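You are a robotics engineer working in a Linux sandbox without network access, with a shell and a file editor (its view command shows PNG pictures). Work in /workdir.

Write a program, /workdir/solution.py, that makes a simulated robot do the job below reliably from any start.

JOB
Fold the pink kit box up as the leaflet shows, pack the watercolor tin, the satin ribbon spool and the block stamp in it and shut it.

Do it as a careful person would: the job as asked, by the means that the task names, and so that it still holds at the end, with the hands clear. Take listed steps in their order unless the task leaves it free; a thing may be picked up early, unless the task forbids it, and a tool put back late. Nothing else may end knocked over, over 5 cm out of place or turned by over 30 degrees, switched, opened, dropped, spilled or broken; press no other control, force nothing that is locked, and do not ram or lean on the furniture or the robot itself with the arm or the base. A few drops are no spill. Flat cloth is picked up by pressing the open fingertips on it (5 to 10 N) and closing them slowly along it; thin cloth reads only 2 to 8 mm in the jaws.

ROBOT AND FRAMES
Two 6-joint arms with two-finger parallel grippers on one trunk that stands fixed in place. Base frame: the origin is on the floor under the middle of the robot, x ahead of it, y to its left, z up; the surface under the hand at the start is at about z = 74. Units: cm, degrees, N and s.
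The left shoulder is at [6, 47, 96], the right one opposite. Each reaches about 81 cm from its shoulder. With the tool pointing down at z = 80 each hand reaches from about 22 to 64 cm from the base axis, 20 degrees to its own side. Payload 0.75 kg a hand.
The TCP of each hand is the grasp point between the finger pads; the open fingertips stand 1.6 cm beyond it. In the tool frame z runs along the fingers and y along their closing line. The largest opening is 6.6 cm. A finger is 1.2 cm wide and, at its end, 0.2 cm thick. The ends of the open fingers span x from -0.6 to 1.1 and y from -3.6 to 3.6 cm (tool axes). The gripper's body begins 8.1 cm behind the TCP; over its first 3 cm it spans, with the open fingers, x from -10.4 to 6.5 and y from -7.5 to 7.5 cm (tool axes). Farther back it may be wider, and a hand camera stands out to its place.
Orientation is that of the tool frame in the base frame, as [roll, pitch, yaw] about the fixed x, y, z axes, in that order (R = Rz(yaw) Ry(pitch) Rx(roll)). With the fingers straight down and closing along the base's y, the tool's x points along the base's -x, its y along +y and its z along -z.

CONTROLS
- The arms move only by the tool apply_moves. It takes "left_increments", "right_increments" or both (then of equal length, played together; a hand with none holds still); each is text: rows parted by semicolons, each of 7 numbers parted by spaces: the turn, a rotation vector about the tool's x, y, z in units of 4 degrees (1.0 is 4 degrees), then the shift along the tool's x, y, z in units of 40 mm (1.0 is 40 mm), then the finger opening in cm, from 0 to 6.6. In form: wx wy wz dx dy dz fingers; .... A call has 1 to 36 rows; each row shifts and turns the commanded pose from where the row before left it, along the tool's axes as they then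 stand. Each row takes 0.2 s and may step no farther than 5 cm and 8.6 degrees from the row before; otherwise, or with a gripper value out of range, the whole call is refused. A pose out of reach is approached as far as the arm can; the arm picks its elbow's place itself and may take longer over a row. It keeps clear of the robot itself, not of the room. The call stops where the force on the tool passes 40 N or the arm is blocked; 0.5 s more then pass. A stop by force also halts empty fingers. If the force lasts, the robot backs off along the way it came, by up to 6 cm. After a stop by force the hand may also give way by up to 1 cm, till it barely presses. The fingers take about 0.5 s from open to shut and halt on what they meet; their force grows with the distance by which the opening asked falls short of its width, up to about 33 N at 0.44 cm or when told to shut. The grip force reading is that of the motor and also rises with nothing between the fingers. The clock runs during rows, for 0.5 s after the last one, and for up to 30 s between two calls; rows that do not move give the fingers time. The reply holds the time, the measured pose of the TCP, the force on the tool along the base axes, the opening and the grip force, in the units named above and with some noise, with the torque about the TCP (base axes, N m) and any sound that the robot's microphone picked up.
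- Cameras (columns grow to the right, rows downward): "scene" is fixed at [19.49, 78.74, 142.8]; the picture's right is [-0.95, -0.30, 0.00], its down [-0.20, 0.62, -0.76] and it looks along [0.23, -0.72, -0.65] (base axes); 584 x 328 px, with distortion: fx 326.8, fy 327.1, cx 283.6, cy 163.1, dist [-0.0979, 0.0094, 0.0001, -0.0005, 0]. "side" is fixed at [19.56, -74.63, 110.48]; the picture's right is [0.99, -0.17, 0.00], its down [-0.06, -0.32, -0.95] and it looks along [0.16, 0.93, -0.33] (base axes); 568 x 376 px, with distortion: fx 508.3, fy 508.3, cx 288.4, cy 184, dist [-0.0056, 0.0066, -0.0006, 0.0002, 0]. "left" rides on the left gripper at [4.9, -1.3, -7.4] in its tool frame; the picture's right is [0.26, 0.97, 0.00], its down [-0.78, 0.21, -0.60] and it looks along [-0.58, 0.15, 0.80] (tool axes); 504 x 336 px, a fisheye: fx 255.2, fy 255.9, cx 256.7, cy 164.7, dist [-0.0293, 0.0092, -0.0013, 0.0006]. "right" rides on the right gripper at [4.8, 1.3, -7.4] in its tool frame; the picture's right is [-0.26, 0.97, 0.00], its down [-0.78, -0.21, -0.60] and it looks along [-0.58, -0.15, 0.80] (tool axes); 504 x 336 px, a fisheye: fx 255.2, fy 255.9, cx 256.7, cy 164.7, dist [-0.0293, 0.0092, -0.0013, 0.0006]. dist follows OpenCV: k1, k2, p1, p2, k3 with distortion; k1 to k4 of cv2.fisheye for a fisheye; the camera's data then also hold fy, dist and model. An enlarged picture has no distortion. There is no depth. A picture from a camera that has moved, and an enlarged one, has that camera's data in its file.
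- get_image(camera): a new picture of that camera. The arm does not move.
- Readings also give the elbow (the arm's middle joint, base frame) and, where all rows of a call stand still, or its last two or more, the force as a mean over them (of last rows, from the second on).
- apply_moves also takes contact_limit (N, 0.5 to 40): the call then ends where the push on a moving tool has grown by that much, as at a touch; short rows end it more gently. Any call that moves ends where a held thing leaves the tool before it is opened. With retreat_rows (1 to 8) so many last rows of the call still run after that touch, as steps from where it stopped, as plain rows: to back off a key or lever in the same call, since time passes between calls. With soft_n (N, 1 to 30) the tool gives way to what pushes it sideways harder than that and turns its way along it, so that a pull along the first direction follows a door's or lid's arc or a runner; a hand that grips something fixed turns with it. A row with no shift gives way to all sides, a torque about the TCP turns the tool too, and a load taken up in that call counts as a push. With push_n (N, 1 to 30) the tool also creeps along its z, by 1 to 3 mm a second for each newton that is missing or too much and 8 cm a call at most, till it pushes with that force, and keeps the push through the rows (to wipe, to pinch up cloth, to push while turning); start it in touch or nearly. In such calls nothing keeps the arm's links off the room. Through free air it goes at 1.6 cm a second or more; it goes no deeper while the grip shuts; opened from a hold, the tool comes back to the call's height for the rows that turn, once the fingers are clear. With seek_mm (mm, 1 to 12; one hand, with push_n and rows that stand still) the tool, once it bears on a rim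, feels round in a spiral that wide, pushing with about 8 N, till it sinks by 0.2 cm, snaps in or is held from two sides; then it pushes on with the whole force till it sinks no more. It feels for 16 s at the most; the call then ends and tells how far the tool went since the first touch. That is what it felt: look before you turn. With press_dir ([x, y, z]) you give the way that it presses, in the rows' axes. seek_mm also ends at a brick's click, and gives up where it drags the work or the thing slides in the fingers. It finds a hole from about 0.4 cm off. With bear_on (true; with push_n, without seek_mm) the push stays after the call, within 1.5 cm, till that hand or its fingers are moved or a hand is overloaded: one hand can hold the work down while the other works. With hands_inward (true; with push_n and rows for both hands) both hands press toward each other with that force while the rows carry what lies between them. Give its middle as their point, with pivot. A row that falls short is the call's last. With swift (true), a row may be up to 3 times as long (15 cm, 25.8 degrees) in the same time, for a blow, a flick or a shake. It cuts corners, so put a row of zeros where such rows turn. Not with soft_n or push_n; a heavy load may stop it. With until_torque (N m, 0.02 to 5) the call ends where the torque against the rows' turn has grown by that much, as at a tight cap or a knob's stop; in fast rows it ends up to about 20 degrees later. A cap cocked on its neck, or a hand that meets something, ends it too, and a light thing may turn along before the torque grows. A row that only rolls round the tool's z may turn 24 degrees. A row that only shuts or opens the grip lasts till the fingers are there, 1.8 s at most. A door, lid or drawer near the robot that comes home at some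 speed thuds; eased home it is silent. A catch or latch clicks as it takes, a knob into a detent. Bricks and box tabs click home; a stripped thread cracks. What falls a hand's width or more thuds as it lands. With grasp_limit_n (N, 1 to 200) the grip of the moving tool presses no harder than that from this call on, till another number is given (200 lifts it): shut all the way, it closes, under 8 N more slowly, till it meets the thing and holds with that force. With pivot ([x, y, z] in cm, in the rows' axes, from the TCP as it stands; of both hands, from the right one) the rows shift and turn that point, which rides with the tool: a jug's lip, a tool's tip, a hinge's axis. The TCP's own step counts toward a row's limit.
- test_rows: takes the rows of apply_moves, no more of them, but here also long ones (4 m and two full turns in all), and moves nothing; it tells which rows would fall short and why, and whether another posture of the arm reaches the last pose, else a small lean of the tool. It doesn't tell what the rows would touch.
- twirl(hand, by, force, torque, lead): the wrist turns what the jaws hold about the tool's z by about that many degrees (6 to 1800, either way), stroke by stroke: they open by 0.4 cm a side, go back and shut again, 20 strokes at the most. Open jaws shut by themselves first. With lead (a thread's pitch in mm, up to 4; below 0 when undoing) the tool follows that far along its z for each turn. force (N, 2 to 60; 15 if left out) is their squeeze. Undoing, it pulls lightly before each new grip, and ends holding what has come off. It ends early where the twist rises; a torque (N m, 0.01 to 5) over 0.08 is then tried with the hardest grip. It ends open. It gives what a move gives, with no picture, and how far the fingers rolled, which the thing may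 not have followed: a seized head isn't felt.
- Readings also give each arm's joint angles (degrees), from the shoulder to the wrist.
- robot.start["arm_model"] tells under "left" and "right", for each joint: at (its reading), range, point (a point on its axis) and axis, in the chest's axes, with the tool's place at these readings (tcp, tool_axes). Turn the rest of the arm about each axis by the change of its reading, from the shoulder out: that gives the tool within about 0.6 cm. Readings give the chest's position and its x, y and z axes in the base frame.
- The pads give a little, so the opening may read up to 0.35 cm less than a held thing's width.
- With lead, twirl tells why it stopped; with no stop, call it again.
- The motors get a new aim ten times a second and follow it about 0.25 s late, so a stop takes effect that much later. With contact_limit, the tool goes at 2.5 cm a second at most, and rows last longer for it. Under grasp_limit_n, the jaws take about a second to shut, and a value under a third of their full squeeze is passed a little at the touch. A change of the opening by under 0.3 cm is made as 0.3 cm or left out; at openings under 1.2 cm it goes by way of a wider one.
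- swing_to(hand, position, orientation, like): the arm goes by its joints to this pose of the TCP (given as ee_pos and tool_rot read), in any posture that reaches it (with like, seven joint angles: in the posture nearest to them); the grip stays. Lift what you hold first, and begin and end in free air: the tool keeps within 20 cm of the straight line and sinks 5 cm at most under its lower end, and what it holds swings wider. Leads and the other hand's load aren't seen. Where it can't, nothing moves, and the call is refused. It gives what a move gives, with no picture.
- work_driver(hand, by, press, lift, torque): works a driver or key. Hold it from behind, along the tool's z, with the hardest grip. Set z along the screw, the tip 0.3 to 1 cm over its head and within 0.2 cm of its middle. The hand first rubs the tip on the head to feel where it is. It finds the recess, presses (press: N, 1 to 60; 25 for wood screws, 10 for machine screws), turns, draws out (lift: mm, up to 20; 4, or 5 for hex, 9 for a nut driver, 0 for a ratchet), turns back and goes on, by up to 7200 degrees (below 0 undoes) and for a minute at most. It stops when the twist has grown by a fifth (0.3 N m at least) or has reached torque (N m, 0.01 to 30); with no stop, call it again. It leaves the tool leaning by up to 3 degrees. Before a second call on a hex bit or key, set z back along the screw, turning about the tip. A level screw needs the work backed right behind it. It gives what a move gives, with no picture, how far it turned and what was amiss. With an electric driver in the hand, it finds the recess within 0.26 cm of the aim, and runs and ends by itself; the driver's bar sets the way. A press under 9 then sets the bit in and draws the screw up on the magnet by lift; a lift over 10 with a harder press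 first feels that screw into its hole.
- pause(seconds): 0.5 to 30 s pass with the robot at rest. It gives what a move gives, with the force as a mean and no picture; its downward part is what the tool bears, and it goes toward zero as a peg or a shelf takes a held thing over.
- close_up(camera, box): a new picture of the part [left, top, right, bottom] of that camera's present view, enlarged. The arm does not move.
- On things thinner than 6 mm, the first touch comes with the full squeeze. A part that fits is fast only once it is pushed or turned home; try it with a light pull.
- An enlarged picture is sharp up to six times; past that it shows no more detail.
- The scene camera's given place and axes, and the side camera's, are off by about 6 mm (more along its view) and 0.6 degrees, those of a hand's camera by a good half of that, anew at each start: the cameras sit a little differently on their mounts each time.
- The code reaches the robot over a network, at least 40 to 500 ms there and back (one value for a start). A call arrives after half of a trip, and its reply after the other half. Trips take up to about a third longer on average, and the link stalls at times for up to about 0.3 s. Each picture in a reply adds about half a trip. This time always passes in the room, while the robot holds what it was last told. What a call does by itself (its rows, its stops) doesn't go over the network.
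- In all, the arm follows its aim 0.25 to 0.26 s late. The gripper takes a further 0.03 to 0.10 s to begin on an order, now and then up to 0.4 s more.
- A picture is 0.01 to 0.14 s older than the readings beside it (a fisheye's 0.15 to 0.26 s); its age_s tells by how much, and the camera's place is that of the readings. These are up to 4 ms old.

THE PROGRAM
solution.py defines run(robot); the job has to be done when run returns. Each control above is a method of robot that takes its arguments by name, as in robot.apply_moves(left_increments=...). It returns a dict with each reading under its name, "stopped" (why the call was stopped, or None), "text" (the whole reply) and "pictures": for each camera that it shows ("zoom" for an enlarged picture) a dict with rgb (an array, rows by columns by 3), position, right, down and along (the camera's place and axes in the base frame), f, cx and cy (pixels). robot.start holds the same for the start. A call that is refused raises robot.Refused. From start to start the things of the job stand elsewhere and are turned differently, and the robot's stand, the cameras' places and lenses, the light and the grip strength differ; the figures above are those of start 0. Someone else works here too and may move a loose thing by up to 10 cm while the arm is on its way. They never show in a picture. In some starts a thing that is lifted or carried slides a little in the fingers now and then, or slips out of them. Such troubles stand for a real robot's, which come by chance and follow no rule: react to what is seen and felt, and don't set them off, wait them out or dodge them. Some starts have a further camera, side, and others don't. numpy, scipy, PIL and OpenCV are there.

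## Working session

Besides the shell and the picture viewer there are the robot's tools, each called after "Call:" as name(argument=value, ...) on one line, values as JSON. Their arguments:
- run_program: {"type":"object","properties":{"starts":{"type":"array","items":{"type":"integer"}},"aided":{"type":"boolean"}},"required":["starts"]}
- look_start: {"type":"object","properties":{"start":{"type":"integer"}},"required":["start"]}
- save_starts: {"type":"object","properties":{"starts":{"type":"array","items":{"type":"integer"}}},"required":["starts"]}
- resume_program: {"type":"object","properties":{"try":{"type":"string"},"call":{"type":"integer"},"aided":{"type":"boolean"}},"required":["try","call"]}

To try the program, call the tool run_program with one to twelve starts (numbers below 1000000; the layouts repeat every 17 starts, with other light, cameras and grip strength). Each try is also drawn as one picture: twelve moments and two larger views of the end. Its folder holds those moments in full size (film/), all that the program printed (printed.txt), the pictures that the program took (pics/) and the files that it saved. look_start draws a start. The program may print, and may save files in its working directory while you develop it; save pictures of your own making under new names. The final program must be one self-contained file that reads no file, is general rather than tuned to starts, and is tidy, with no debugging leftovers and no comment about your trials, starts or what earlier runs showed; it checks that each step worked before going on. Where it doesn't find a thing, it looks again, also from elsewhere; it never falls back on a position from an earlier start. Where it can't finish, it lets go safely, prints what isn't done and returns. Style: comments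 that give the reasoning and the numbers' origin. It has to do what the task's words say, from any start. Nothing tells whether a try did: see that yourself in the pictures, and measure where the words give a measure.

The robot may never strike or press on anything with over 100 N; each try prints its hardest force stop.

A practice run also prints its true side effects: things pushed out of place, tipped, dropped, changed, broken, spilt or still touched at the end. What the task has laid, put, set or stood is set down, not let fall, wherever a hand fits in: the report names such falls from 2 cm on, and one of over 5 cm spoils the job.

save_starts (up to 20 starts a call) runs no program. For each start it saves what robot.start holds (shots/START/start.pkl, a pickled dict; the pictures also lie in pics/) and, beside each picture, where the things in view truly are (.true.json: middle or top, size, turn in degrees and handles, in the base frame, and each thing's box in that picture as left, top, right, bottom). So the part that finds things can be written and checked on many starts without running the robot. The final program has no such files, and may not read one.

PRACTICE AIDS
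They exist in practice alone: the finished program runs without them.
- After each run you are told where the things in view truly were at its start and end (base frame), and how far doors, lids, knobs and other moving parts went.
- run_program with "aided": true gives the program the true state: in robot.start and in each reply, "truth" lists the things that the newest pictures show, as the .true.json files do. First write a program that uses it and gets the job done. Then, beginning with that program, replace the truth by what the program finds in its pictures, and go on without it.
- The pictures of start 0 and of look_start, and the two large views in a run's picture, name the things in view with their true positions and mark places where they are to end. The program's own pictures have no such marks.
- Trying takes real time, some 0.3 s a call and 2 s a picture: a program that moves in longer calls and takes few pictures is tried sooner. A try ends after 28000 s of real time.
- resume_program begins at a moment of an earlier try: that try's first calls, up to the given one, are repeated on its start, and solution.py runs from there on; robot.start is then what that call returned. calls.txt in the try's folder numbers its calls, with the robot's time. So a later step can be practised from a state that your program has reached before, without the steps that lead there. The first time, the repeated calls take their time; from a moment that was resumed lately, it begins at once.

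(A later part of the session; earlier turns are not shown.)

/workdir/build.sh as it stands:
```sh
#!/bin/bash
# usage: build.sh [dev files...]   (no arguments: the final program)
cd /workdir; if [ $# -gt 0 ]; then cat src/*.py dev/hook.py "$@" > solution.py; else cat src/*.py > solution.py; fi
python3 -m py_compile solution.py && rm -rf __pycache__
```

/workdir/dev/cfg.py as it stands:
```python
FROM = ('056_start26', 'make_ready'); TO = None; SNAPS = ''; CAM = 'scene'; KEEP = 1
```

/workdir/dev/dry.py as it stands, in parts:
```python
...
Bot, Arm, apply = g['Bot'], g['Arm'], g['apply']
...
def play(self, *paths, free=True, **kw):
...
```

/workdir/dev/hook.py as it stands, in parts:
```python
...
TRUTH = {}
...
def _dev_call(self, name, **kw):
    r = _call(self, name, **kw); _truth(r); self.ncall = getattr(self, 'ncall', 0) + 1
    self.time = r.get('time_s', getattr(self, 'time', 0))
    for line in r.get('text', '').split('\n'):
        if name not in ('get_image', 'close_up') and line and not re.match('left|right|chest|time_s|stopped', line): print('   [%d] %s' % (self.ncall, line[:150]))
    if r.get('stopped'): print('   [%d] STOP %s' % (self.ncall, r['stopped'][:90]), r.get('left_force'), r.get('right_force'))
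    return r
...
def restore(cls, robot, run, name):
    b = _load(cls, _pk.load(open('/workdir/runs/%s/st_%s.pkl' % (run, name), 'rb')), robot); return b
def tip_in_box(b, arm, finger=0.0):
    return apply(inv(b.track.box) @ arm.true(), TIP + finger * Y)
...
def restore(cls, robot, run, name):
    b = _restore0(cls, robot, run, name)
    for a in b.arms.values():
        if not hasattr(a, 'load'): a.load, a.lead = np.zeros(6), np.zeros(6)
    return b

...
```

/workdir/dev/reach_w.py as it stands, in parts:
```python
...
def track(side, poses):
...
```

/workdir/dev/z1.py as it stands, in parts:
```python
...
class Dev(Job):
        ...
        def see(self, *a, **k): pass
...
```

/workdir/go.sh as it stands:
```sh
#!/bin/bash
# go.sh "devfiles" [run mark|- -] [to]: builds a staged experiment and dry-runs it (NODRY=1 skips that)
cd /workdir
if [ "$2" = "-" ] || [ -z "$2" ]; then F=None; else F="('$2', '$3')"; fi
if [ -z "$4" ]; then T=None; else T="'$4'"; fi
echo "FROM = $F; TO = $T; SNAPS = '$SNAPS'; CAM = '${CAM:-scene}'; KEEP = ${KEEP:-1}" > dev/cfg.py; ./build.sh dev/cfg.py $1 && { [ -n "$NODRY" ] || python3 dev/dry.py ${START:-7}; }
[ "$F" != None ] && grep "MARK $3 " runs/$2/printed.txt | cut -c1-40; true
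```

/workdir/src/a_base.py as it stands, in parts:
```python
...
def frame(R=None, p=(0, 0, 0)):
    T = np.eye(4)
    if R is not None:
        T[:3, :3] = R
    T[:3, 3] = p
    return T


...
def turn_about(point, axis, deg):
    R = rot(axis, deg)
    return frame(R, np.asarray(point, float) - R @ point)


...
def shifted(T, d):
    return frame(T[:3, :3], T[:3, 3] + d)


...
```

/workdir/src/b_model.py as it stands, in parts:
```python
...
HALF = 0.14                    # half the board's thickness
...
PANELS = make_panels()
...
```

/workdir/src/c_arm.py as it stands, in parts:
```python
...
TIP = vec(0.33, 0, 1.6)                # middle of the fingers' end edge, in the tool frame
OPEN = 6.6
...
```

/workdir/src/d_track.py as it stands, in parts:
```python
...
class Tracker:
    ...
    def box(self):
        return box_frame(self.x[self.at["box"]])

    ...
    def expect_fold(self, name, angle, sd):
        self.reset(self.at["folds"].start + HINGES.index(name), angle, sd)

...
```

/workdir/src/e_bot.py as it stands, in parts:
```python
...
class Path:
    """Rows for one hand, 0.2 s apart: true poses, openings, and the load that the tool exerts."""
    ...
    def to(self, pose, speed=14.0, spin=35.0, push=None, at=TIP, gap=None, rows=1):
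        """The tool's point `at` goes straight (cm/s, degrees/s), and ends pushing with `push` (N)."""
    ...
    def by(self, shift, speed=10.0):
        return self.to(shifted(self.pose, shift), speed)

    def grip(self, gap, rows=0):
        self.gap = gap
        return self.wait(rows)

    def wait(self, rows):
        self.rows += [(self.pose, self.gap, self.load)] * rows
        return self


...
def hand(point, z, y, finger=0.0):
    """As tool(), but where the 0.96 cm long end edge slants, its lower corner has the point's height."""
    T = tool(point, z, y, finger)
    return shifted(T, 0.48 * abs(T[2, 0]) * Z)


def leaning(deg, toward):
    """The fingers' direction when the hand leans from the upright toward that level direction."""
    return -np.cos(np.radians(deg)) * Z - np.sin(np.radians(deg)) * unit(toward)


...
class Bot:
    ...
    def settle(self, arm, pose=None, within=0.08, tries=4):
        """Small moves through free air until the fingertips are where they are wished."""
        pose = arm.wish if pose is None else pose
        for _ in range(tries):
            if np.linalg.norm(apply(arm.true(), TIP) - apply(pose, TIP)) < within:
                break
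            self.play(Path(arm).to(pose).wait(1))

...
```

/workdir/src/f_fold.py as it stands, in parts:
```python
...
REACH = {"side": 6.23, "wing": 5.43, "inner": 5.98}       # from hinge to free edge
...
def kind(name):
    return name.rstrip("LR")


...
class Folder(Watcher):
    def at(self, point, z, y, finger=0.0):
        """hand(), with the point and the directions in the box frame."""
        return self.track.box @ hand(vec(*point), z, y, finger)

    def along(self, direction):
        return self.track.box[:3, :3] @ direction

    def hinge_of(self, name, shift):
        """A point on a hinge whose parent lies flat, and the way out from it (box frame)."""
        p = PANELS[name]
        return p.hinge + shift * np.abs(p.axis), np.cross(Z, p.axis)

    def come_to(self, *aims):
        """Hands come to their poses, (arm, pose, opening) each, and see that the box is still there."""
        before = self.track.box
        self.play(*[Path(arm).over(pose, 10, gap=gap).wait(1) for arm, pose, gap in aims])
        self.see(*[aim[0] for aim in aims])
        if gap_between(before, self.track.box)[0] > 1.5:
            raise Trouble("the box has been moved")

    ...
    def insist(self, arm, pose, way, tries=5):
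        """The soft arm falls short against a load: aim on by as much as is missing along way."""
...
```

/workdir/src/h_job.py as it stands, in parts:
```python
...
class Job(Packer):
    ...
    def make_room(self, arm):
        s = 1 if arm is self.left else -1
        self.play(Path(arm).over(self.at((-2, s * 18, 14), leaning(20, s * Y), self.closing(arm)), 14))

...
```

```bash
cd /workdir
cat > dev/z2.py <<'EOF'
def pinch(b, arm, name, shift, lean, y, N=15, close=0.5, level=2.0, more=0.4, down=0, roll=40, loop=True, tilt=7):
    hinge, out = b.hinge_of(name, shift); s = np.sign(np.dot(y, out)); length = REACH[kind(name)]; axis = PANELS[name].axis
    span = OPEN
    outer, inner = TIP + s * span / 2 * Y, TIP - s * span / 2 * Y
    def touch(tilt, off, up=0.0):
        edge = hinge + (length + off) * out - HALF * Z
        return shifted(b.track.box @ turn_about(edge, axis, -tilt) @ hand(edge, lean, y, s * span / 2), up * Z)
    def say(w):
        o, i = tip_in_box(b, arm, s * arm.opening / 2), tip_in_box(b, arm, -s * arm.opening / 2)
        t = TRUTH['pink kit box']; d = np.dot(np.r_[t['centre'][:2], 0] - b.track.box[:3, 3] * (1, 1, 0), b.along(out))
        return '%s u%.2f(b%.1f) z%.2f/%.2f g%.2f a%.0f' % (w, abs(o[0]) - 14.88, d, o[2], i[2], arm.opening, TRUTH[name]['now'])
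    b.come_to((arm, touch(tilt, 0.8, 2.5), span)); b.settle(arm, touch(tilt, 0.8, 0.7), within=0.15, tries=3)
    goal = touch(tilt, -0.35, 0.04 * loop)
    b.play(Path(arm).to(touch(tilt, 0.8, 0.04 * loop), 2).to(goal, 2).wait(2), free=False); o = [say('in')]
    if loop:
        b.insist(arm, goal, -b.along(out)); o.append(say('ins'))
    extra = (arm.wish - goal)[:3, 3]
    flat = shifted(touch(level, -0.35 - more), extra)
    pivot = apply(flat, inner)
    def pose(a, gap): return turn_about(pivot, b.along(axis), a) @ flat @ frame(p=-s * (span - gap) / 2 * Y)
    g = span - close; held = min(g + 0.35, span - 0.1) if close < 0.9 else span - 0.45
    b.play(Path(arm).to(flat, rows=3, at=outer).to(flat, push=-N * Z, at=inner, rows=4).wait(1), free=False); o.append(say('press'))
    b.play(Path(arm).grip(g).to(pose(0, held), push=-N * Z, at=inner, rows=3).wait(2), free=False); o.append(say('shut'))
    for a in (5, 15, 25, 40):
        b.play(Path(arm).to(pose(a, held), push=-N * Z, at=inner, spin=25), free=False); o.append(say('r%d' % a))
    b.play(Path(arm).to(pose(3, held), push=-N * Z, at=inner, rows=2).grip(OPEN).to(pose(3, OPEN), rows=3).by(8 * Z))
    flatten = b.at(hinge + 3.5 * out + 0.05 * Z, lean, y)
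    b.play(Path(arm).to(shifted(flatten, 3 * Z), gap=0, rows=4).to(flatten, 4, push=-6 * Z).wait(8).to(flatten).by(6 * Z))
    b.track.expect_fold(name, 2, 3)
    print(name, N, close, level, more, loop, ' | '.join(o), '-> %.1f' % TRUTH[name]['now'])
def run(robot):
    b = restore(Dev, robot, *FROM); L, R = b.left, b.right
    b.make_room(R); globals()['KEEP'] = 0
    for kw in (dict(close=0.97, more=0, loop=False, tilt=5), dict(close=0.55), dict(close=0.7, level=1.5, N=18)):
        for name, shift, lean in (('sideR', 5.5, 12), ('sideL', 4, 8)):
            try: pinch(b, L, name, shift, leaning(lean, Y), X, **kw)
            except Trouble as e: print(e); b.play(Path(L).grip(OPEN).by(6 * Z)); b.see(L)
EOF
NODRY=1 ./go.sh "dev/z1.py dev/z2.py" 056_start26 make_ready
```

```text
MARK make_ready call 103 t=149.0 box [40
```

Call:
resume_program(try="056_start26", call=103, aided=true)

```text
start 26: the program ran to its end; ended at 302 s after 92 calls; force stops 1, the hardest at 40 N; side effects: none; picture: runs/058_start26/film.png
truly, at the start (base frame, cm): pink kit box middle [38.5, 2.1, 74.1], turned -38.0 degrees; watercolor tin middle [35.9, -26.5, 74.8], turned -33.0 degrees; pink kit box inside top [38.6, 2.2, 74.3], turned -38.0 degrees; satin ribbon spool middle [51.9, -19.0, 74.8], turned -34.0 degrees; block stamp middle [49.0, -33.2, 74.8], turned 159.0 degrees; pink kit box left side middle [29.2, 9.5, 74.1], turned to -0.0 degrees (shut 90.0, open 0.0); pink kit box left front ear middle [22.9, 1.4, 74.1], turned to -0.0 degrees (shut 90.0, open 0.0); pink kit box front wall middle [31.8, -6.4, 74.1], turned to -0.0 degrees (shut 90.0, open 0.0); pink kit box right front ear middle [41.3, -13.3, 74.1], turned to -0.0 degrees (shut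 90.0, open 0.0); pink kit box wall top middle [29.6, -9.1, 74.1], turned to -0.0 degrees (shut 90.0, open 0.0); pink kit box inner wall middle [27.4, -11.8, 74.1], turned to -0.0 degrees (shut 90.0, open 0.0); pink kit box left back ear middle [35.6, 17.5, 74.1], turned to 0.0 degrees (shut 90.0, open 0.0); pink kit box back wall middle [45.2, 10.6, 74.1], turned to -0.0 degrees (shut 90.0, open 0.0); pink kit box right side middle [47.7, -5.2, 74.1], turned to -0.0 degrees (shut 90.0, open 0.0); pink kit box right back ear middle [54.1, 2.8, 74.1], turned to 0.0 degrees (shut 90.0, open 0.0); pink kit box left lid wing middle [43.6, 25.5, 74.1], turned to 0.0 degrees (shut 90.0, open 0.0)
truly, at the end (base frame, cm): pink kit box middle [40.8, 5.3, 74.2], turned 1.0 degrees; watercolor tin middle [35.9, -26.5, 74.8], turned -33.0 degrees; pink kit box inside top [40.8, 5.4, 74.3], turned 1.0 degrees; satin ribbon spool middle [47.1, -24.2, 74.8], turned -34.0 degrees; block stamp middle [49.0, -33.2, 74.8], turned 159.0 degrees; pink kit box left side middle [29.2, 5.0, 75.2], turned to 18.8 degrees (shut 90.0, open 0.0); pink kit box left back ear middle [29.0, 15.3, 75.2], turned to 0.9 degrees (shut 90.0, open 0.0); pink kit box left front ear middle [29.4, -5.3, 75.2], turned to -0.1 degrees (shut 90.0, open 0.0); pink kit box back wall middle [40.6, 16.1, 74.2], turned to 0.0 degrees (shut 90.0, open 0.0); pink kit box inner wall middle [41.2, -12.5, 74.2], turned to 0.0 degrees (shut 90.0, open 0.0); pink kit box wall top middle [41.1, -9.0, 74.2], turned to -0.1 degrees (shut 90.0, open 0.0); pink kit box front wall middle [41.1, -5.6, 74.2], turned to 0.0 degrees (shut 90.0, open 0.0); pink kit box left lid wing middle [29.7, 26.5, 74.2], turned to 1.2 degrees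 (shut 90.0, open 0.0); pink kit box lid middle [40.3, 26.4, 74.2], turned to -0.0 degrees (shut 90.0, open 0.0); pink kit box right front ear middle [52.8, -4.7, 74.2], turned to -0.0 degrees (shut 90.0, open 0.0); pink kit box right side middle [52.6, 5.6, 74.2], turned to 0.1 degrees (shut 90.0, open 0.0)
truly, parts that move: pink kit box left side turns from 90 (shut) to 0 (open) degrees: -0 at the start, -0 to 61.1 on the way, 18.8 at the end; pink kit box left front ear turns from 90 (shut) to 0 (open) degrees: -0 at the start, -0.1 to -0 on the way, -0.1 at the end; pink kit box front wall turns from 90 (shut) to 0 (open) degrees: -0 at the start, -0 to -0 on the way, 0 at the end; pink kit box right front ear turns from 90 (shut) to 0 (open) degrees: -0 at the start, -0 to -0 on the way, -0 at the end; pink kit box wall top turns from 90 (shut) to 0 (open) degrees: -0 at the start, -0.1 to -0 on the way, -0.1 at the end; pink kit box inner wall turns from 90 (shut) to 0 (open) degrees: -0 at the start, -0 to -0 on the way, 0 at the end; pink kit box left back ear turns from 90 (shut) to 0 (open) degrees: 0 at the start, 0 to 0.9 on the way, 0.9 at the end; pink kit box back wall turns from 90 (shut) to 0 (open) degrees: -0 at the start, -0 to -0 on the way, 0 at the end
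s so far: 1, the hardest at 40 N
   [162] STOP stopped in row 3 (left hand): the held thing left the tool; the commanded pose is now the  [-2.8, 1.7, 0.8] [0.4, 0.7, -0.2]
   [163] stops so far: 1, the hardest at 40 N
   [164] stops so far: 1, the hardest at 40 N
sideL 15 0.55 2.0 0.4 True in u-0.29(b-0.2) z-0.03/0.79 g6.60 a12 | ins u-0.29(b-0.2) z-0.03/0.79 g6.60 a12 | press u-0.61(b-0.6) z-0.04/0.18 g6.60 a12 | shut u-0.64(b-0.6) z-0.06/0.18 g6.57 a12 | r5 u-0.64(b-0.6) z0.51/0.17 g6.53 a18 | r15 u-0.90(b-0.6) z1.60/0.17 g6.46 a28 | r25 u-1.33(b-0.6) z2.64/0.21 g6.37 a39 | r40 u-2.34(b-0.6) z4.01/0.25 g6.21 a55 -> 16.9
   [165] stops so far: 1, the hardest at 40 N
   [169] stops so far: 1, the hardest at 40 N
   [170] stops so far: 1, the hardest at 40 N
   [171] stops so far: 1, the hardest at 40 N
   [172] stops so far: 1, the hardest at 40 N
   [173] stops so far: 1, the hardest at 40 N
   [174] stops so far: 1, the hardest at 40 N
   [175] stops so far: 1, the hardest at 40 N
   [176] stops so far: 1, the hardest at 40 N
   [177] stops so far: 1, the hardest at 40 N
   [178] stops so far: 1, the hardest at 40 N
   [179] stops so far: 1, the hardest at 40 N
   [180] stops so far: 1, the hardest at 40 N
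   [181] stops so far: 1, the hardest at 40 N
sideR 18 0.7 1.5 0.4 True in u-0.10(b0.1) z-0.09/0.72 g6.60 a-0 | ins u-0.27(b-0.1) z-0.09/0.71 g6.60 a-0 | press u-0.69(b-0.5) z0.02/0.16 g6.60 a0 | shut u-0.76(b-0.5) z0.07/0.19 g6.54 a1 | r5 u-0.85(b-0.6) z0.64/0.21 g6.40 a6 | r15 u-1.22(b-0.7) z1.63/0.21 g6.36 a15 | r25 u-2.15(b-0.7) z2.43/0.23 g5.76 a0 | r40 u-3.01(b-0.7) z3.70/0.27 g5.71 a0 -> 0.0
   [182] stops so far: 1, the hardest at 40 N
   [186] stops so far: 1, the hardest at 40 N
   [187] stops so far: 1, the hardest at 40 N
   [188] stops so far: 1, the hardest at 40 N
   [189] stops so far: 1, the hardest at 40 N
   [190] stops so far: 1, the hardest at 40 N
   [191] stops so far: 1, the hardest at 40 N
   [192] stops so far: 1, the hardest at 40 N
   [193] stops so far: 1, the hardest at 40 N
   [194] stops so far: 1, the hardest at 40 N
   [195] stops so far: 1, the hardest at 40 N
sideL 18 0.7 1.5 0.4 True in u-0.30(b-0.2) z-0.05/0.78 g6.60 a17 | ins u-0.30(b-0.2) z-0.05/0.78 g6.60 a17 | press u-0.49(b-0.3) z-0.02/0.17 g6.60 a17 | shut u-0.57(b-0.3) z0.01/0.16 g6.49 a17 | r5 u-0.60(b-0.3) z0.52/0.16 g6.46 a23 | r15 u-0.84(b-0.3) z1.64/0.19 g6.36 a34 | r25 u-1.30(b-0.3) z2.62/0.20 g6.25 a45 | r40 u-2.33(b-0.3) z3.93/0.26 g6.04 a61 -> 18.8
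```

```bash
cd /workdir && sed -i "s/not re.match('left|right|chest|time_s|stopped', line)/not re.match('left|right|chest|time_s|stop', line)/" dev/hook.py && grep -v "stops so far" runs/058_start26/printed.txt | cut -c1-420 | sed 's/ | /\n      /g' | head -60
```

```text
   [114] STOP stopped in row 2 (left hand): the force on the tool passed its limit at 40 N (the readings [-5.8, 4.4, 0.7] [4.8, 4.5, 1.8]
a move was stopped: stopped in row 2 (left hand): the force on the tool passed its limit at 40 N (the readings are from after the stop); the commanded pose is now the measured one
sideL 15 0.97 2.0 0 False in u-0.23(b-0.5) z0.03/0.60 g6.60 a-0
      press u-0.27(b-0.5) z-0.05/0.18 g6.60 a0
      shut u-0.38(b-0.5) z0.00/0.15 g6.10 a0
      r5 u-0.39(b-0.5) z0.51/0.16 g6.08 a5
      r15 u-0.59(b-0.5) z1.56/0.18 g6.07 a15
      r25 u-0.95(b-0.6) z2.55/0.21 g6.04 a25
      r40 u-1.91(b-0.6) z3.97/0.26 g6.01 a40 -> 11.7
sideR 15 0.55 2.0 0.4 True in u-0.14(b-0.0) z-0.10/0.73 g6.60 a0
      ins u-0.30(b-0.1) z-0.09/0.74 g6.60 a0
      press u-0.68(b-0.6) z-0.06/0.16 g6.60 a0
      shut u-0.78(b-0.6) z-0.02/0.15 g6.55 a0
      r5 u-0.84(b-0.6) z0.52/0.18 g6.44 a5
      r15 u-1.55(b-0.7) z1.44/0.18 g5.97 a0
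      r25 u-1.96(b-0.7) z2.47/0.22 g5.92 a0
      r40 u-2.87(b-0.7) z3.82/0.26 g5.89 a0 -> -0.0
   [162] STOP stopped in row 3 (left hand): the held thing left the tool; the commanded pose is now the  [-2.8, 1.7, 0.8] [0.4, 0.7, -0.2]
sideL 15 0.55 2.0 0.4 True in u-0.29(b-0.2) z-0.03/0.79 g6.60 a12
      ins u-0.29(b-0.2) z-0.03/0.79 g6.60 a12
      press u-0.61(b-0.6) z-0.04/0.18 g6.60 a12
      shut u-0.64(b-0.6) z-0.06/0.18 g6.57 a12
      r5 u-0.64(b-0.6) z0.51/0.17 g6.53 a18
      r15 u-0.90(b-0.6) z1.60/0.17 g6.46 a28
      r25 u-1.33(b-0.6) z2.64/0.21 g6.37 a39
      r40 u-2.34(b-0.6) z4.01/0.25 g6.21 a55 -> 16.9
sideR 18 0.7 1.5 0.4 True in u-0.10(b0.1) z-0.09/0.72 g6.60 a-0
      ins u-0.27(b-0.1) z-0.09/0.71 g6.60 a-0
      press u-0.69(b-0.5) z0.02/0.16 g6.60 a0
      shut u-0.76(b-0.5) z0.07/0.19 g6.54 a1
      r5 u-0.85(b-0.6) z0.64/0.21 g6.40 a6
      r15 u-1.22(b-0.7) z1.63/0.21 g6.36 a15
      r25 u-2.15(b-0.7) z2.43/0.23 g5.76 a0
      r40 u-3.01(b-0.7) z3.70/0.27 g5.71 a0 -> 0.0
sideL 18 0.7 1.5 0.4 True in u-0.30(b-0.2) z-0.05/0.78 g6.60 a17
      ins u-0.30(b-0.2) z-0.05/0.78 g6.60 a17
      press u-0.49(b-0.3) z-0.02/0.17 g6.60 a17
      shut u-0.57(b-0.3) z0.01/0.16 g6.49 a17
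      r5 u-0.60(b-0.3) z0.52/0.16 g6.46 a23
      r15 u-0.84(b-0.3) z1.64/0.19 g6.36 a34
      r25 u-1.30(b-0.3) z2.62/0.20 g6.25 a45
      r40 u-2.33(b-0.3) z3.93/0.26 g6.04 a61 -> 18.8
```

```bash
cd /workdir && python3 - <<'EOF'
s=open('dev/z2.py').read()
s=s.replace("loop=True, tilt=7):","loop=True, tilt=7, spin=7):").replace("spin=25)","spin=spin)").replace("for a in (5, 15, 25, 40):","for a in (15, 30):")
s=s[:s.index("    for kw in")]+'''    for kw in (dict(close=0.6), dict(close=0.9), dict(close=0.6, N=20, level=1.5), dict(close=0.9, N=12)):
        for name, shift, lean in (('sideR', 5.5, 12),):
            try: pinch(b, L, name, shift, leaning(lean, Y), X, **kw)
            except Trouble as e: print(e); b.play(Path(L).grip(OPEN).by(6 * Z)); b.see(L)
'''
s=s.replace("a%.0f' %","a%.0f F%.0f' %").replace("TRUTH[name]['now'])\n    b.come_to","TRUTH[name]['now'], arm.force[2])\n    b.come_to")
s=s.replace("flatten = b.at(hinge + 3.5 * out + 0.05 * Z, lean, y)","flatten = b.at(hinge + 4.5 * out + 0.05 * Z, lean, y)").replace(".wait(8).to(flatten)",".wait(30).to(flatten)")
open('dev/z2.py','w').write(s)
EOF
NODRY=1 ./go.sh "dev/z1.py dev/z2.py" 056_start26 make_ready
```

```text
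MARK make_ready call 103 t=149.0 box [40
```

Call:
resume_program(try="056_start26", call=103, aided=true)

```text
start 26: the program ran to its end; ended at 277 s after 57 calls; force stops 0; side effects: none; picture: runs/059_start26/film.png
truly, at the start (base frame, cm): pink kit box middle [38.5, 2.1, 74.1], turned -38.0 degrees; watercolor tin middle [35.9, -26.5, 74.8], turned -33.0 degrees; pink kit box inside top [38.6, 2.2, 74.3], turned -38.0 degrees; satin ribbon spool middle [51.9, -19.0, 74.8], turned -34.0 degrees; block stamp middle [49.0, -33.2, 74.8], turned 159.0 degrees; pink kit box left side middle [29.2, 9.5, 74.1], turned to -0.0 degrees (shut 90.0, open 0.0); pink kit box left front ear middle [22.9, 1.4, 74.1], turned to -0.0 degrees (shut 90.0, open 0.0); pink kit box front wall middle [31.8, -6.4, 74.1], turned to -0.0 degrees (shut 90.0, open 0.0); pink kit box right front ear middle [41.3, -13.3, 74.1], turned to -0.0 degrees (shut 90.0, open 0.0); pink kit box wall top middle [29.6, -9.1, 74.1], turned to -0.0 degrees (shut 90.0, open 0.0); pink kit box inner wall middle [27.4, -11.8, 74.1], turned to -0.0 degrees (shut 90.0, open 0.0); pink kit box left back ear middle [35.6, 17.5, 74.1], turned to 0.0 degrees (shut 90.0, open 0.0); pink kit box back wall middle [45.2, 10.6, 74.1], turned to -0.0 degrees (shut 90.0, open 0.0); pink kit box right side middle [47.7, -5.2, 74.1], turned to -0.0 degrees (shut 90.0, open 0.0); pink kit box right back ear middle [54.1, 2.8, 74.1], turned to 0.0 degrees (shut 90.0, open 0.0); pink kit box left lid wing middle [43.6, 25.5, 74.1], turned to 0.0 degrees (shut 90.0, open 0.0)
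truly, at the end (base frame, cm): pink kit box middle [37.2, 5.4, 74.2], turned -1.0 degrees; watercolor tin middle [35.9, -26.5, 74.8], turned -33.0 degrees; pink kit box inside top [37.2, 5.5, 74.3], turned -1.0 degrees; satin ribbon spool middle [47.1, -24.2, 74.8], turned -34.0 degrees; block stamp middle [49.0, -33.2, 74.8], turned 159.0 degrees; pink kit box right back ear middle [49.1, 15.5, 74.2], turned to 0.3 degrees (shut 90.0, open 0.0); pink kit box right side middle [49.0, 5.2, 74.2], turned to -0.0 degrees (shut 90.0, open 0.0); pink kit box inner wall middle [37.0, -12.4, 74.2], turned to 0.0 degrees (shut 90.0, open 0.0); pink kit box wall top middle [37.1, -9.0, 74.2], turned to -0.0 degrees (shut 90.0, open 0.0); pink kit box back wall middle [37.3, 16.2, 74.2], turned to -0.0 degrees (shut 90.0, open 0.0); pink kit box right front ear middle [48.9, -5.0, 74.2], turned to 0.1 degrees (shut 90.0, open 0.0); pink kit box front wall middle [37.1, -5.5, 74.2], turned to 0.0 degrees (shut 90.0, open 0.0); pink kit box right lid wing middle [48.0, 26.7, 74.2], turned to 0.0 degrees (shut 90.0, open 0.0); pink kit box left front ear middle [25.3, -4.8, 74.2], turned to 0.1 degrees (shut 90.0, open 0.0); pink kit box lid middle [37.5, 26.5, 74.2], turned to -0.0 degrees (shut 90.0, open 0.0); box leaflet middle [75.6, 16.7, 87.3], turned -85.0 degrees
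truly, parts that move: pink kit box left side turns from 90 (shut) to 0 (open) degrees: -0 at the start, -0 to -0 on the way, -0 at the end; pink kit box left front ear turns from 90 (shut) to 0 (open) degrees: -0 at the start, -0 to 0.1 on the way, 0.1 at the end; pink kit box front wall turns from 90 (shut) to 0 (open) degrees: -0 at the start, -0 to -0 on the way, 0 at the end; pink kit box right front ear turns from 90 (shut) to 0 (open) degrees: -0 at the start, -0 to 0.1 on the way, 0.1 at the end; pink kit box wall top turns from 90 (shut) to 0 (open) degrees: -0 at the start, -0 to -0 on the way, -0 at the end; pink kit box inner wall turns from 90 (shut) to 0 (open) degrees: -0 at the start, -0 to -0 on the way, 0 at the end; pink kit box left back ear turns from 90 (shut) to 0 (open) degrees: 0 at the start, 0 to 0 on the way, 0 at the end; pink kit box back wall turns from 90 (shut) to 0 (open) degrees: -0 at the start, -0 to -0 on the way, -0 at the end
sideR 15 0.6 2.0 0.4 True in u-0.26(b-0.1) z-0.10/0.70 g6.58 a-0 F-5 | ins u-0.26(b-0.1) z-0.10/0.70 g6.58 a-0 F-5 | press u-0.58(b-0.4) z-0.02/0.17 g6.60 a0 F24 | shut u-0.65(b-0.4) z0.02/0.17 g6.49 a0 F10 | r15 u-1.43(b-0.6) z1.53/0.21 g5.93 a0 F12 | r30 u-2.13(b-0.6) z2.93/0.23 g5.86 a0 F11 -> -0.0
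sideR 15 0.9 2.0 0.4 True in u-0.37(b-0.2) z0.06/0.83 g6.60 a-0 F-7 | ins u-0.37(b-0.2) z0.06/0.83 g6.60 a-0 F-7 | press u-0.70(b-0.5) z0.02/0.18 g6.60 a0 F25 | shut u-0.98(b-0.7) z0.04/0.16 g6.11 a0 F7 | r15 u-1.92(b-1.0) z1.43/0.19 g5.64 a0 F10 | r30 u-2.60(b-1.0) z2.80/0.25 g5.56 a0 F8 -> -0.0
sideR 20 0.6 1.5 0.4 True in u-0.22(b-0.0) z-0.01/0.77 g6.60 a-0 F-6 | ins u-0.32(b-0.1) z-0.04/0.74 g6.60 a-0 F-7 | press u-0.62(b-0.4) z0.02/0.17 g6.60 a0 F32 | shut u-0.70(b-0.4) z0.08/0.19 g6.55 a0 F15 | r15 u-1.52(b-0.5) z1.53/0.24 g5.82 a0 F14 | r30 u-2.24(b-0.6) z2.94/0.24 g5.75 a0 F16 -> -0.0
sideR 12 0.9 2.0 0.4 True in u-0.30(b-0.2) z-0.04/0.79 g6.59 a-0 F-5 | ins u-0.30(b-0.2) z-0.04/0.79 g6.59 a-0 F-5 | press u-0.59(b-0.5) z-0.06/0.17 g6.60 a0 F22 | shut u-0.87(b-0.7) z0.06/0.21 g5.98 a1 F6 | r15 u-1.59(b-0.9) z1.45/0.22 g5.59 a0 F7 | r30 u-2.28(b-0.9) z2.73/0.17 g5.56 a0 F7 -> -0.0
```

```bash
cd /workdir && python3 - <<'EOF'
s=open('dev/z2.py').read()
s=s.replace("spin=7):","spin=22, limit=10):")
s=s.replace("g = span - close; held = min(g + 0.35, span - 0.1) if close < 0.9 else span - 0.45","g = span - close; held = span - 0.1")
s=s.replace("rows=3).wait(2), free=False); o.append(say('shut'))","rows=3).wait(3), free=False, grasp_limit_n=limit); o.append(say('shut'))")
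s=s.replace("for a in (15, 30):","for a in (8, 20):")
s=s.replace(".to(pose(3, OPEN), rows=3).by(8 * Z))",".to(pose(3, OPEN), rows=3).by(8 * Z), grasp_limit_n=200)")
s=s.replace("print(name, N, close,","print(name, limit, N, close,")
s=s[:s.index("    for kw in")]+'''    for kw in (dict(limit=7), dict(limit=10), dict(limit=14), dict(limit=10, level=2.8, N=18), dict(limit=5, level=2.4)):
        for name, shift, lean in (('sideR', 5.5, 12),):
            try: pinch(b, L, name, shift, leaning(lean, Y), X, close=1.2, more=0.2, **kw)
            except Trouble as e: print(e); b.play(Path(L).grip(OPEN).by(6 * Z)); b.see(L)
'''
open('dev/z2.py','w').write(s)
EOF
NODRY=1 ./go.sh "dev/z1.py dev/z2.py" 056_start26 make_ready; grep -n "def pinch" -A32 keep/src_051/f_fold.py | head -60; grep -n "pinch" keep/y1_051.py
```

```text
MARK make_ready call 103 t=149.0 box [40
86:    def pinch_up(self, arm, name, shift, lean, y, press=15.0, roll=42.0):
87-        """Lifts a flat panel: one fingertip stands in the crease, the other grips the free edge,
88-        and the hand rolls about the crease."""
89-        hinge, out = self.hinge_of(name, shift)
90-        s, length = np.sign(np.dot(y, out)), REACH[kind(name)]
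91-        held = length - 0.28
92-
93-        def pose(angle, gap, up=0.0):
94-            T = hand(hinge - 0.5 * (OPEN - length - 0.27) * out + HALF * Z, lean, y, -s * gap / 2)
95-            return shifted(self.track.box @ turn_about(hinge + HALF * Z, PANELS[name].axis, angle - 2.6) @ T, up * Z)
96-        self.play(Path(arm).over(pose(0, OPEN, 2), 9, gap=OPEN).to(pose(0, OPEN, 0.6), 4).wait(1))
97-        self.look(arm.side)
98-        self.settle(arm, pose(0, OPEN, 0.5), tries=3)
99-        both = TIP - s * Y
100-        p = Path(arm).to(pose(0, OPEN), 1.5).to(pose(0, OPEN), push=-press * Z, at=both, rows=3).wait(1)
101-        p.grip(length - 0.63).to(pose(0, held), push=-press * Z, at=both, rows=3).wait(2)
102-        for angle in np.linspace(0, roll, 9)[1:]:
103-            p.to(pose(angle, held), push=-press * Z, at=TIP - s * held / 2 * Y)
104-        self.play(p.wait(12), free=False)
105-        gripped = arm.opening > length - 0.55
106-        self.note("pinch", name, arm.opening)
107-        self.play(Path(arm).grip(OPEN).to(pose(roll, OPEN), rows=3).wait(1).to(pose(roll, OPEN, 3)).to(pose(0, OPEN, 5)))
108-        return gripped
109-
110-    def fold_over(self, arm, name, shift, lean, y, fold, hold=35):
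111-        """The outer finger takes a raised panel by its edge and carries it round to the angle fold."""
112-        hinge, out = self.hinge_of(name, shift)
113-        s, length = np.sign(np.dot(y, out)), REACH[kind(name)]
114-        start = self.track.angles[name]
115-
116-        def pose(angle, clear=0.0):
117-            # A wing is far from the holding hand. A finger that slides down it presses the lid on
118-            # the table and pushes less sideways, so that the box does not turn.
42:    def pinch(arm, name, shift, lean, y, press=15):
44:            ok = b.pinch_up(arm, name, shift, lean, y, press); b.track.expect_fold(name, 20, 4); sync(b); b.look(arm.side)
46:    def pinches():
47:        park(b, R, 20); pinch(L, 'sideR', 3, leaning(8, Y), X); pinch(L, 'sideL', 3, leaning(8, Y), X)
48:        park(b, L); pinch(R, 'inner', 0, leaning(8, -X), Y)
89:    return [('cal', lambda: calibrate(b)), ('drag', drag), ('pinches', pinches), ('sides', sides), ('ears', ears), ('front', front), ('roll', roll),
```

Call:
resume_program(try="056_start26", call=103, aided=true)

```text
start 26: the program ran to its end; ended at 296 s after 74 calls; force stops 0; side effects: none; picture: runs/060_start26/film.png
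truly, at the start (base frame, cm): pink kit box middle [38.5, 2.1, 74.1], turned -38.0 degrees; watercolor tin middle [35.9, -26.5, 74.8], turned -33.0 degrees; pink kit box inside top [38.6, 2.2, 74.3], turned -38.0 degrees; satin ribbon spool middle [51.9, -19.0, 74.8], turned -34.0 degrees; block stamp middle [49.0, -33.2, 74.8], turned 159.0 degrees; pink kit box left side middle [29.2, 9.5, 74.1], turned to -0.0 degrees (shut 90.0, open 0.0); pink kit box left front ear middle [22.9, 1.4, 74.1], turned to -0.0 degrees (shut 90.0, open 0.0); pink kit box front wall middle [31.8, -6.4, 74.1], turned to -0.0 degrees (shut 90.0, open 0.0); pink kit box right front ear middle [41.3, -13.3, 74.1], turned to -0.0 degrees (shut 90.0, open 0.0); pink kit box wall top middle [29.6, -9.1, 74.1], turned to -0.0 degrees (shut 90.0, open 0.0); pink kit box inner wall middle [27.4, -11.8, 74.1], turned to -0.0 degrees (shut 90.0, open 0.0); pink kit box left back ear middle [35.6, 17.5, 74.1], turned to 0.0 degrees (shut 90.0, open 0.0); pink kit box back wall middle [45.2, 10.6, 74.1], turned to -0.0 degrees (shut 90.0, open 0.0); pink kit box right side middle [47.7, -5.2, 74.1], turned to -0.0 degrees (shut 90.0, open 0.0); pink kit box right back ear middle [54.1, 2.8, 74.1], turned to 0.0 degrees (shut 90.0, open 0.0); pink kit box left lid wing middle [43.6, 25.5, 74.1], turned to 0.0 degrees (shut 90.0, open 0.0)
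truly, at the end (base frame, cm): pink kit box middle [35.7, 5.8, 74.2], turned 0.0 degrees; watercolor tin middle [35.9, -26.5, 74.8], turned -33.0 degrees; pink kit box inside top [35.7, 6.0, 74.3], turned 0.0 degrees; satin ribbon spool middle [47.1, -24.2, 74.8], turned -34.0 degrees; block stamp middle [49.0, -33.2, 74.8], turned 159.0 degrees; pink kit box right back ear middle [47.5, 16.1, 74.5], turned to 0.3 degrees (shut 90.0, open 0.0); pink kit box right side middle [47.5, 5.9, 74.5], turned to 6.8 degrees (shut 90.0, open 0.0); pink kit box inner wall middle [35.8, -11.9, 74.2], turned to 0.0 degrees (shut 90.0, open 0.0); pink kit box back wall middle [35.7, 16.7, 74.2], turned to 0.0 degrees (shut 90.0, open 0.0); pink kit box wall top middle [35.8, -8.5, 74.2], turned to -0.0 degrees (shut 90.0, open 0.0); pink kit box right front ear middle [47.5, -4.4, 74.5], turned to 0.0 degrees (shut 90.0, open 0.0); pink kit box right lid wing middle [46.2, 27.4, 74.2], turned to 0.5 degrees (shut 90.0, open 0.0); pink kit box front wall middle [35.8, -5.0, 74.2], turned to 0.0 degrees (shut 90.0, open 0.0); pink kit box lid middle [35.7, 27.0, 74.2], turned to -0.0 degrees (shut 90.0, open 0.0); pink kit box left front ear middle [24.0, -4.5, 74.2], turned to 0.0 degrees (shut 90.0, open 0.0); box leaflet middle [75.6, 16.7, 87.3], turned -85.0 degrees
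truly, parts that move: pink kit box left side turns from 90 (shut) to 0 (open) degrees: -0 at the start, -0 to -0 on the way, -0 at the end; pink kit box left front ear turns from 90 (shut) to 0 (open) degrees: -0 at the start, -0 to -0 on the way, 0 at the end; pink kit box front wall turns from 90 (shut) to 0 (open) degrees: -0 at the start, -0 to -0 on the way, 0 at the end; pink kit box right front ear turns from 90 (shut) to 0 (open) degrees: -0 at the start, -0 to -0 on the way, 0 at the end; pink kit box wall top turns from 90 (shut) to 0 (open) degrees: -0 at the start, -0 to -0 on the way, -0 at the end; pink kit box inner wall turns from 90 (shut) to 0 (open) degrees: -0 at the start, -0 to -0 on the way, 0 at the end; pink kit box left back ear turns from 90 (shut) to 0 (open) degrees: 0 at the start, 0 to 0.1 on the way, 0.1 at the end; pink kit box back wall turns from 90 (shut) to 0 (open) degrees: -0 at the start, -0 to 0.5 on the way, 0 at the end
sideR 7 15 1.2 2.0 0.2 True in u0.00(b0.1) z-0.10/0.68 g6.60 a-0 F-4 | ins u-0.30(b-0.1) z-0.08/0.70 g6.59 a-0 F-3 | press u-0.45(b-0.3) z-0.02/0.16 g6.58 a0 F23 | shut u-0.47(b-0.3) z-0.03/0.16 g6.57 a0 F18 | r8 u-0.57(b-0.3) z0.88/0.19 g6.53 a9 F13 | r20 u-0.96(b-0.3) z2.17/0.22 g6.47 a21 F12 -> 3.4
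sideR 10 15 1.2 2.0 0.2 True in u-0.23(b-0.0) z0.26/1.03 g6.60 a4 F-6 | ins u-0.34(b-0.1) z0.19/0.96 g6.60 a4 F-6 | press u-0.56(b-0.4) z0.01/0.18 g6.60 a3 F20 | shut u-0.61(b-0.4) z0.01/0.18 g6.55 a3 F15 | r8 u-0.94(b-0.6) z0.89/0.22 g6.14 a11 F6 | r20 u-1.47(b-0.7) z2.03/0.28 g5.92 a22 F8 -> 4.2
sideR 14 15 1.2 2.0 0.2 True in u-0.26(b-0.1) z-0.00/0.81 g6.60 a5 F-6 | ins u-0.26(b-0.1) z-0.00/0.81 g6.60 a5 F-6 | press u-0.49(b-0.4) z-0.05/0.16 g6.60 a5 F26 | shut u-0.54(b-0.4) z-0.04/0.17 g6.54 a5 F19 | r8 u-0.85(b-0.5) z0.88/0.24 g5.89 a13 F8 | r20 u-1.29(b-0.6) z2.08/0.32 g5.89 a24 F8 -> 5.2
sideR 10 18 1.2 2.8 0.2 True in u-0.28(b-0.0) z0.01/0.82 g6.58 a5 F-6 | ins u-0.28(b-0.0) z0.01/0.82 g6.58 a5 F-6 | press u-0.46(b-0.2) z-0.14/0.14 g6.54 a6 F27 | shut u-0.49(b-0.2) z-0.12/0.15 g6.50 a6 F21 | r8 u-0.57(b-0.2) z0.79/0.21 g6.46 a14 F11 | r20 u-1.02(b-0.3) z2.06/0.25 g6.38 a26 F11 -> 6.2
sideR 5 15 1.2 2.4 0.2 True in u-0.29(b-0.0) z0.05/0.83 g6.60 a6 F-6 | ins u-0.29(b-0.0) z0.05/0.83 g6.60 a6 F-6 | press u-0.44(b-0.2) z-0.07/0.17 g6.60 a6 F24 | shut u-0.49(b-0.2) z-0.07/0.17 g6.55 a6 F19 | r8 u-0.60(b-0.2) z0.85/0.21 g6.53 a15 F8 | r20 u-1.08(b-0.3) z2.12/0.24 g6.46 a26 F9 -> 6.8
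```

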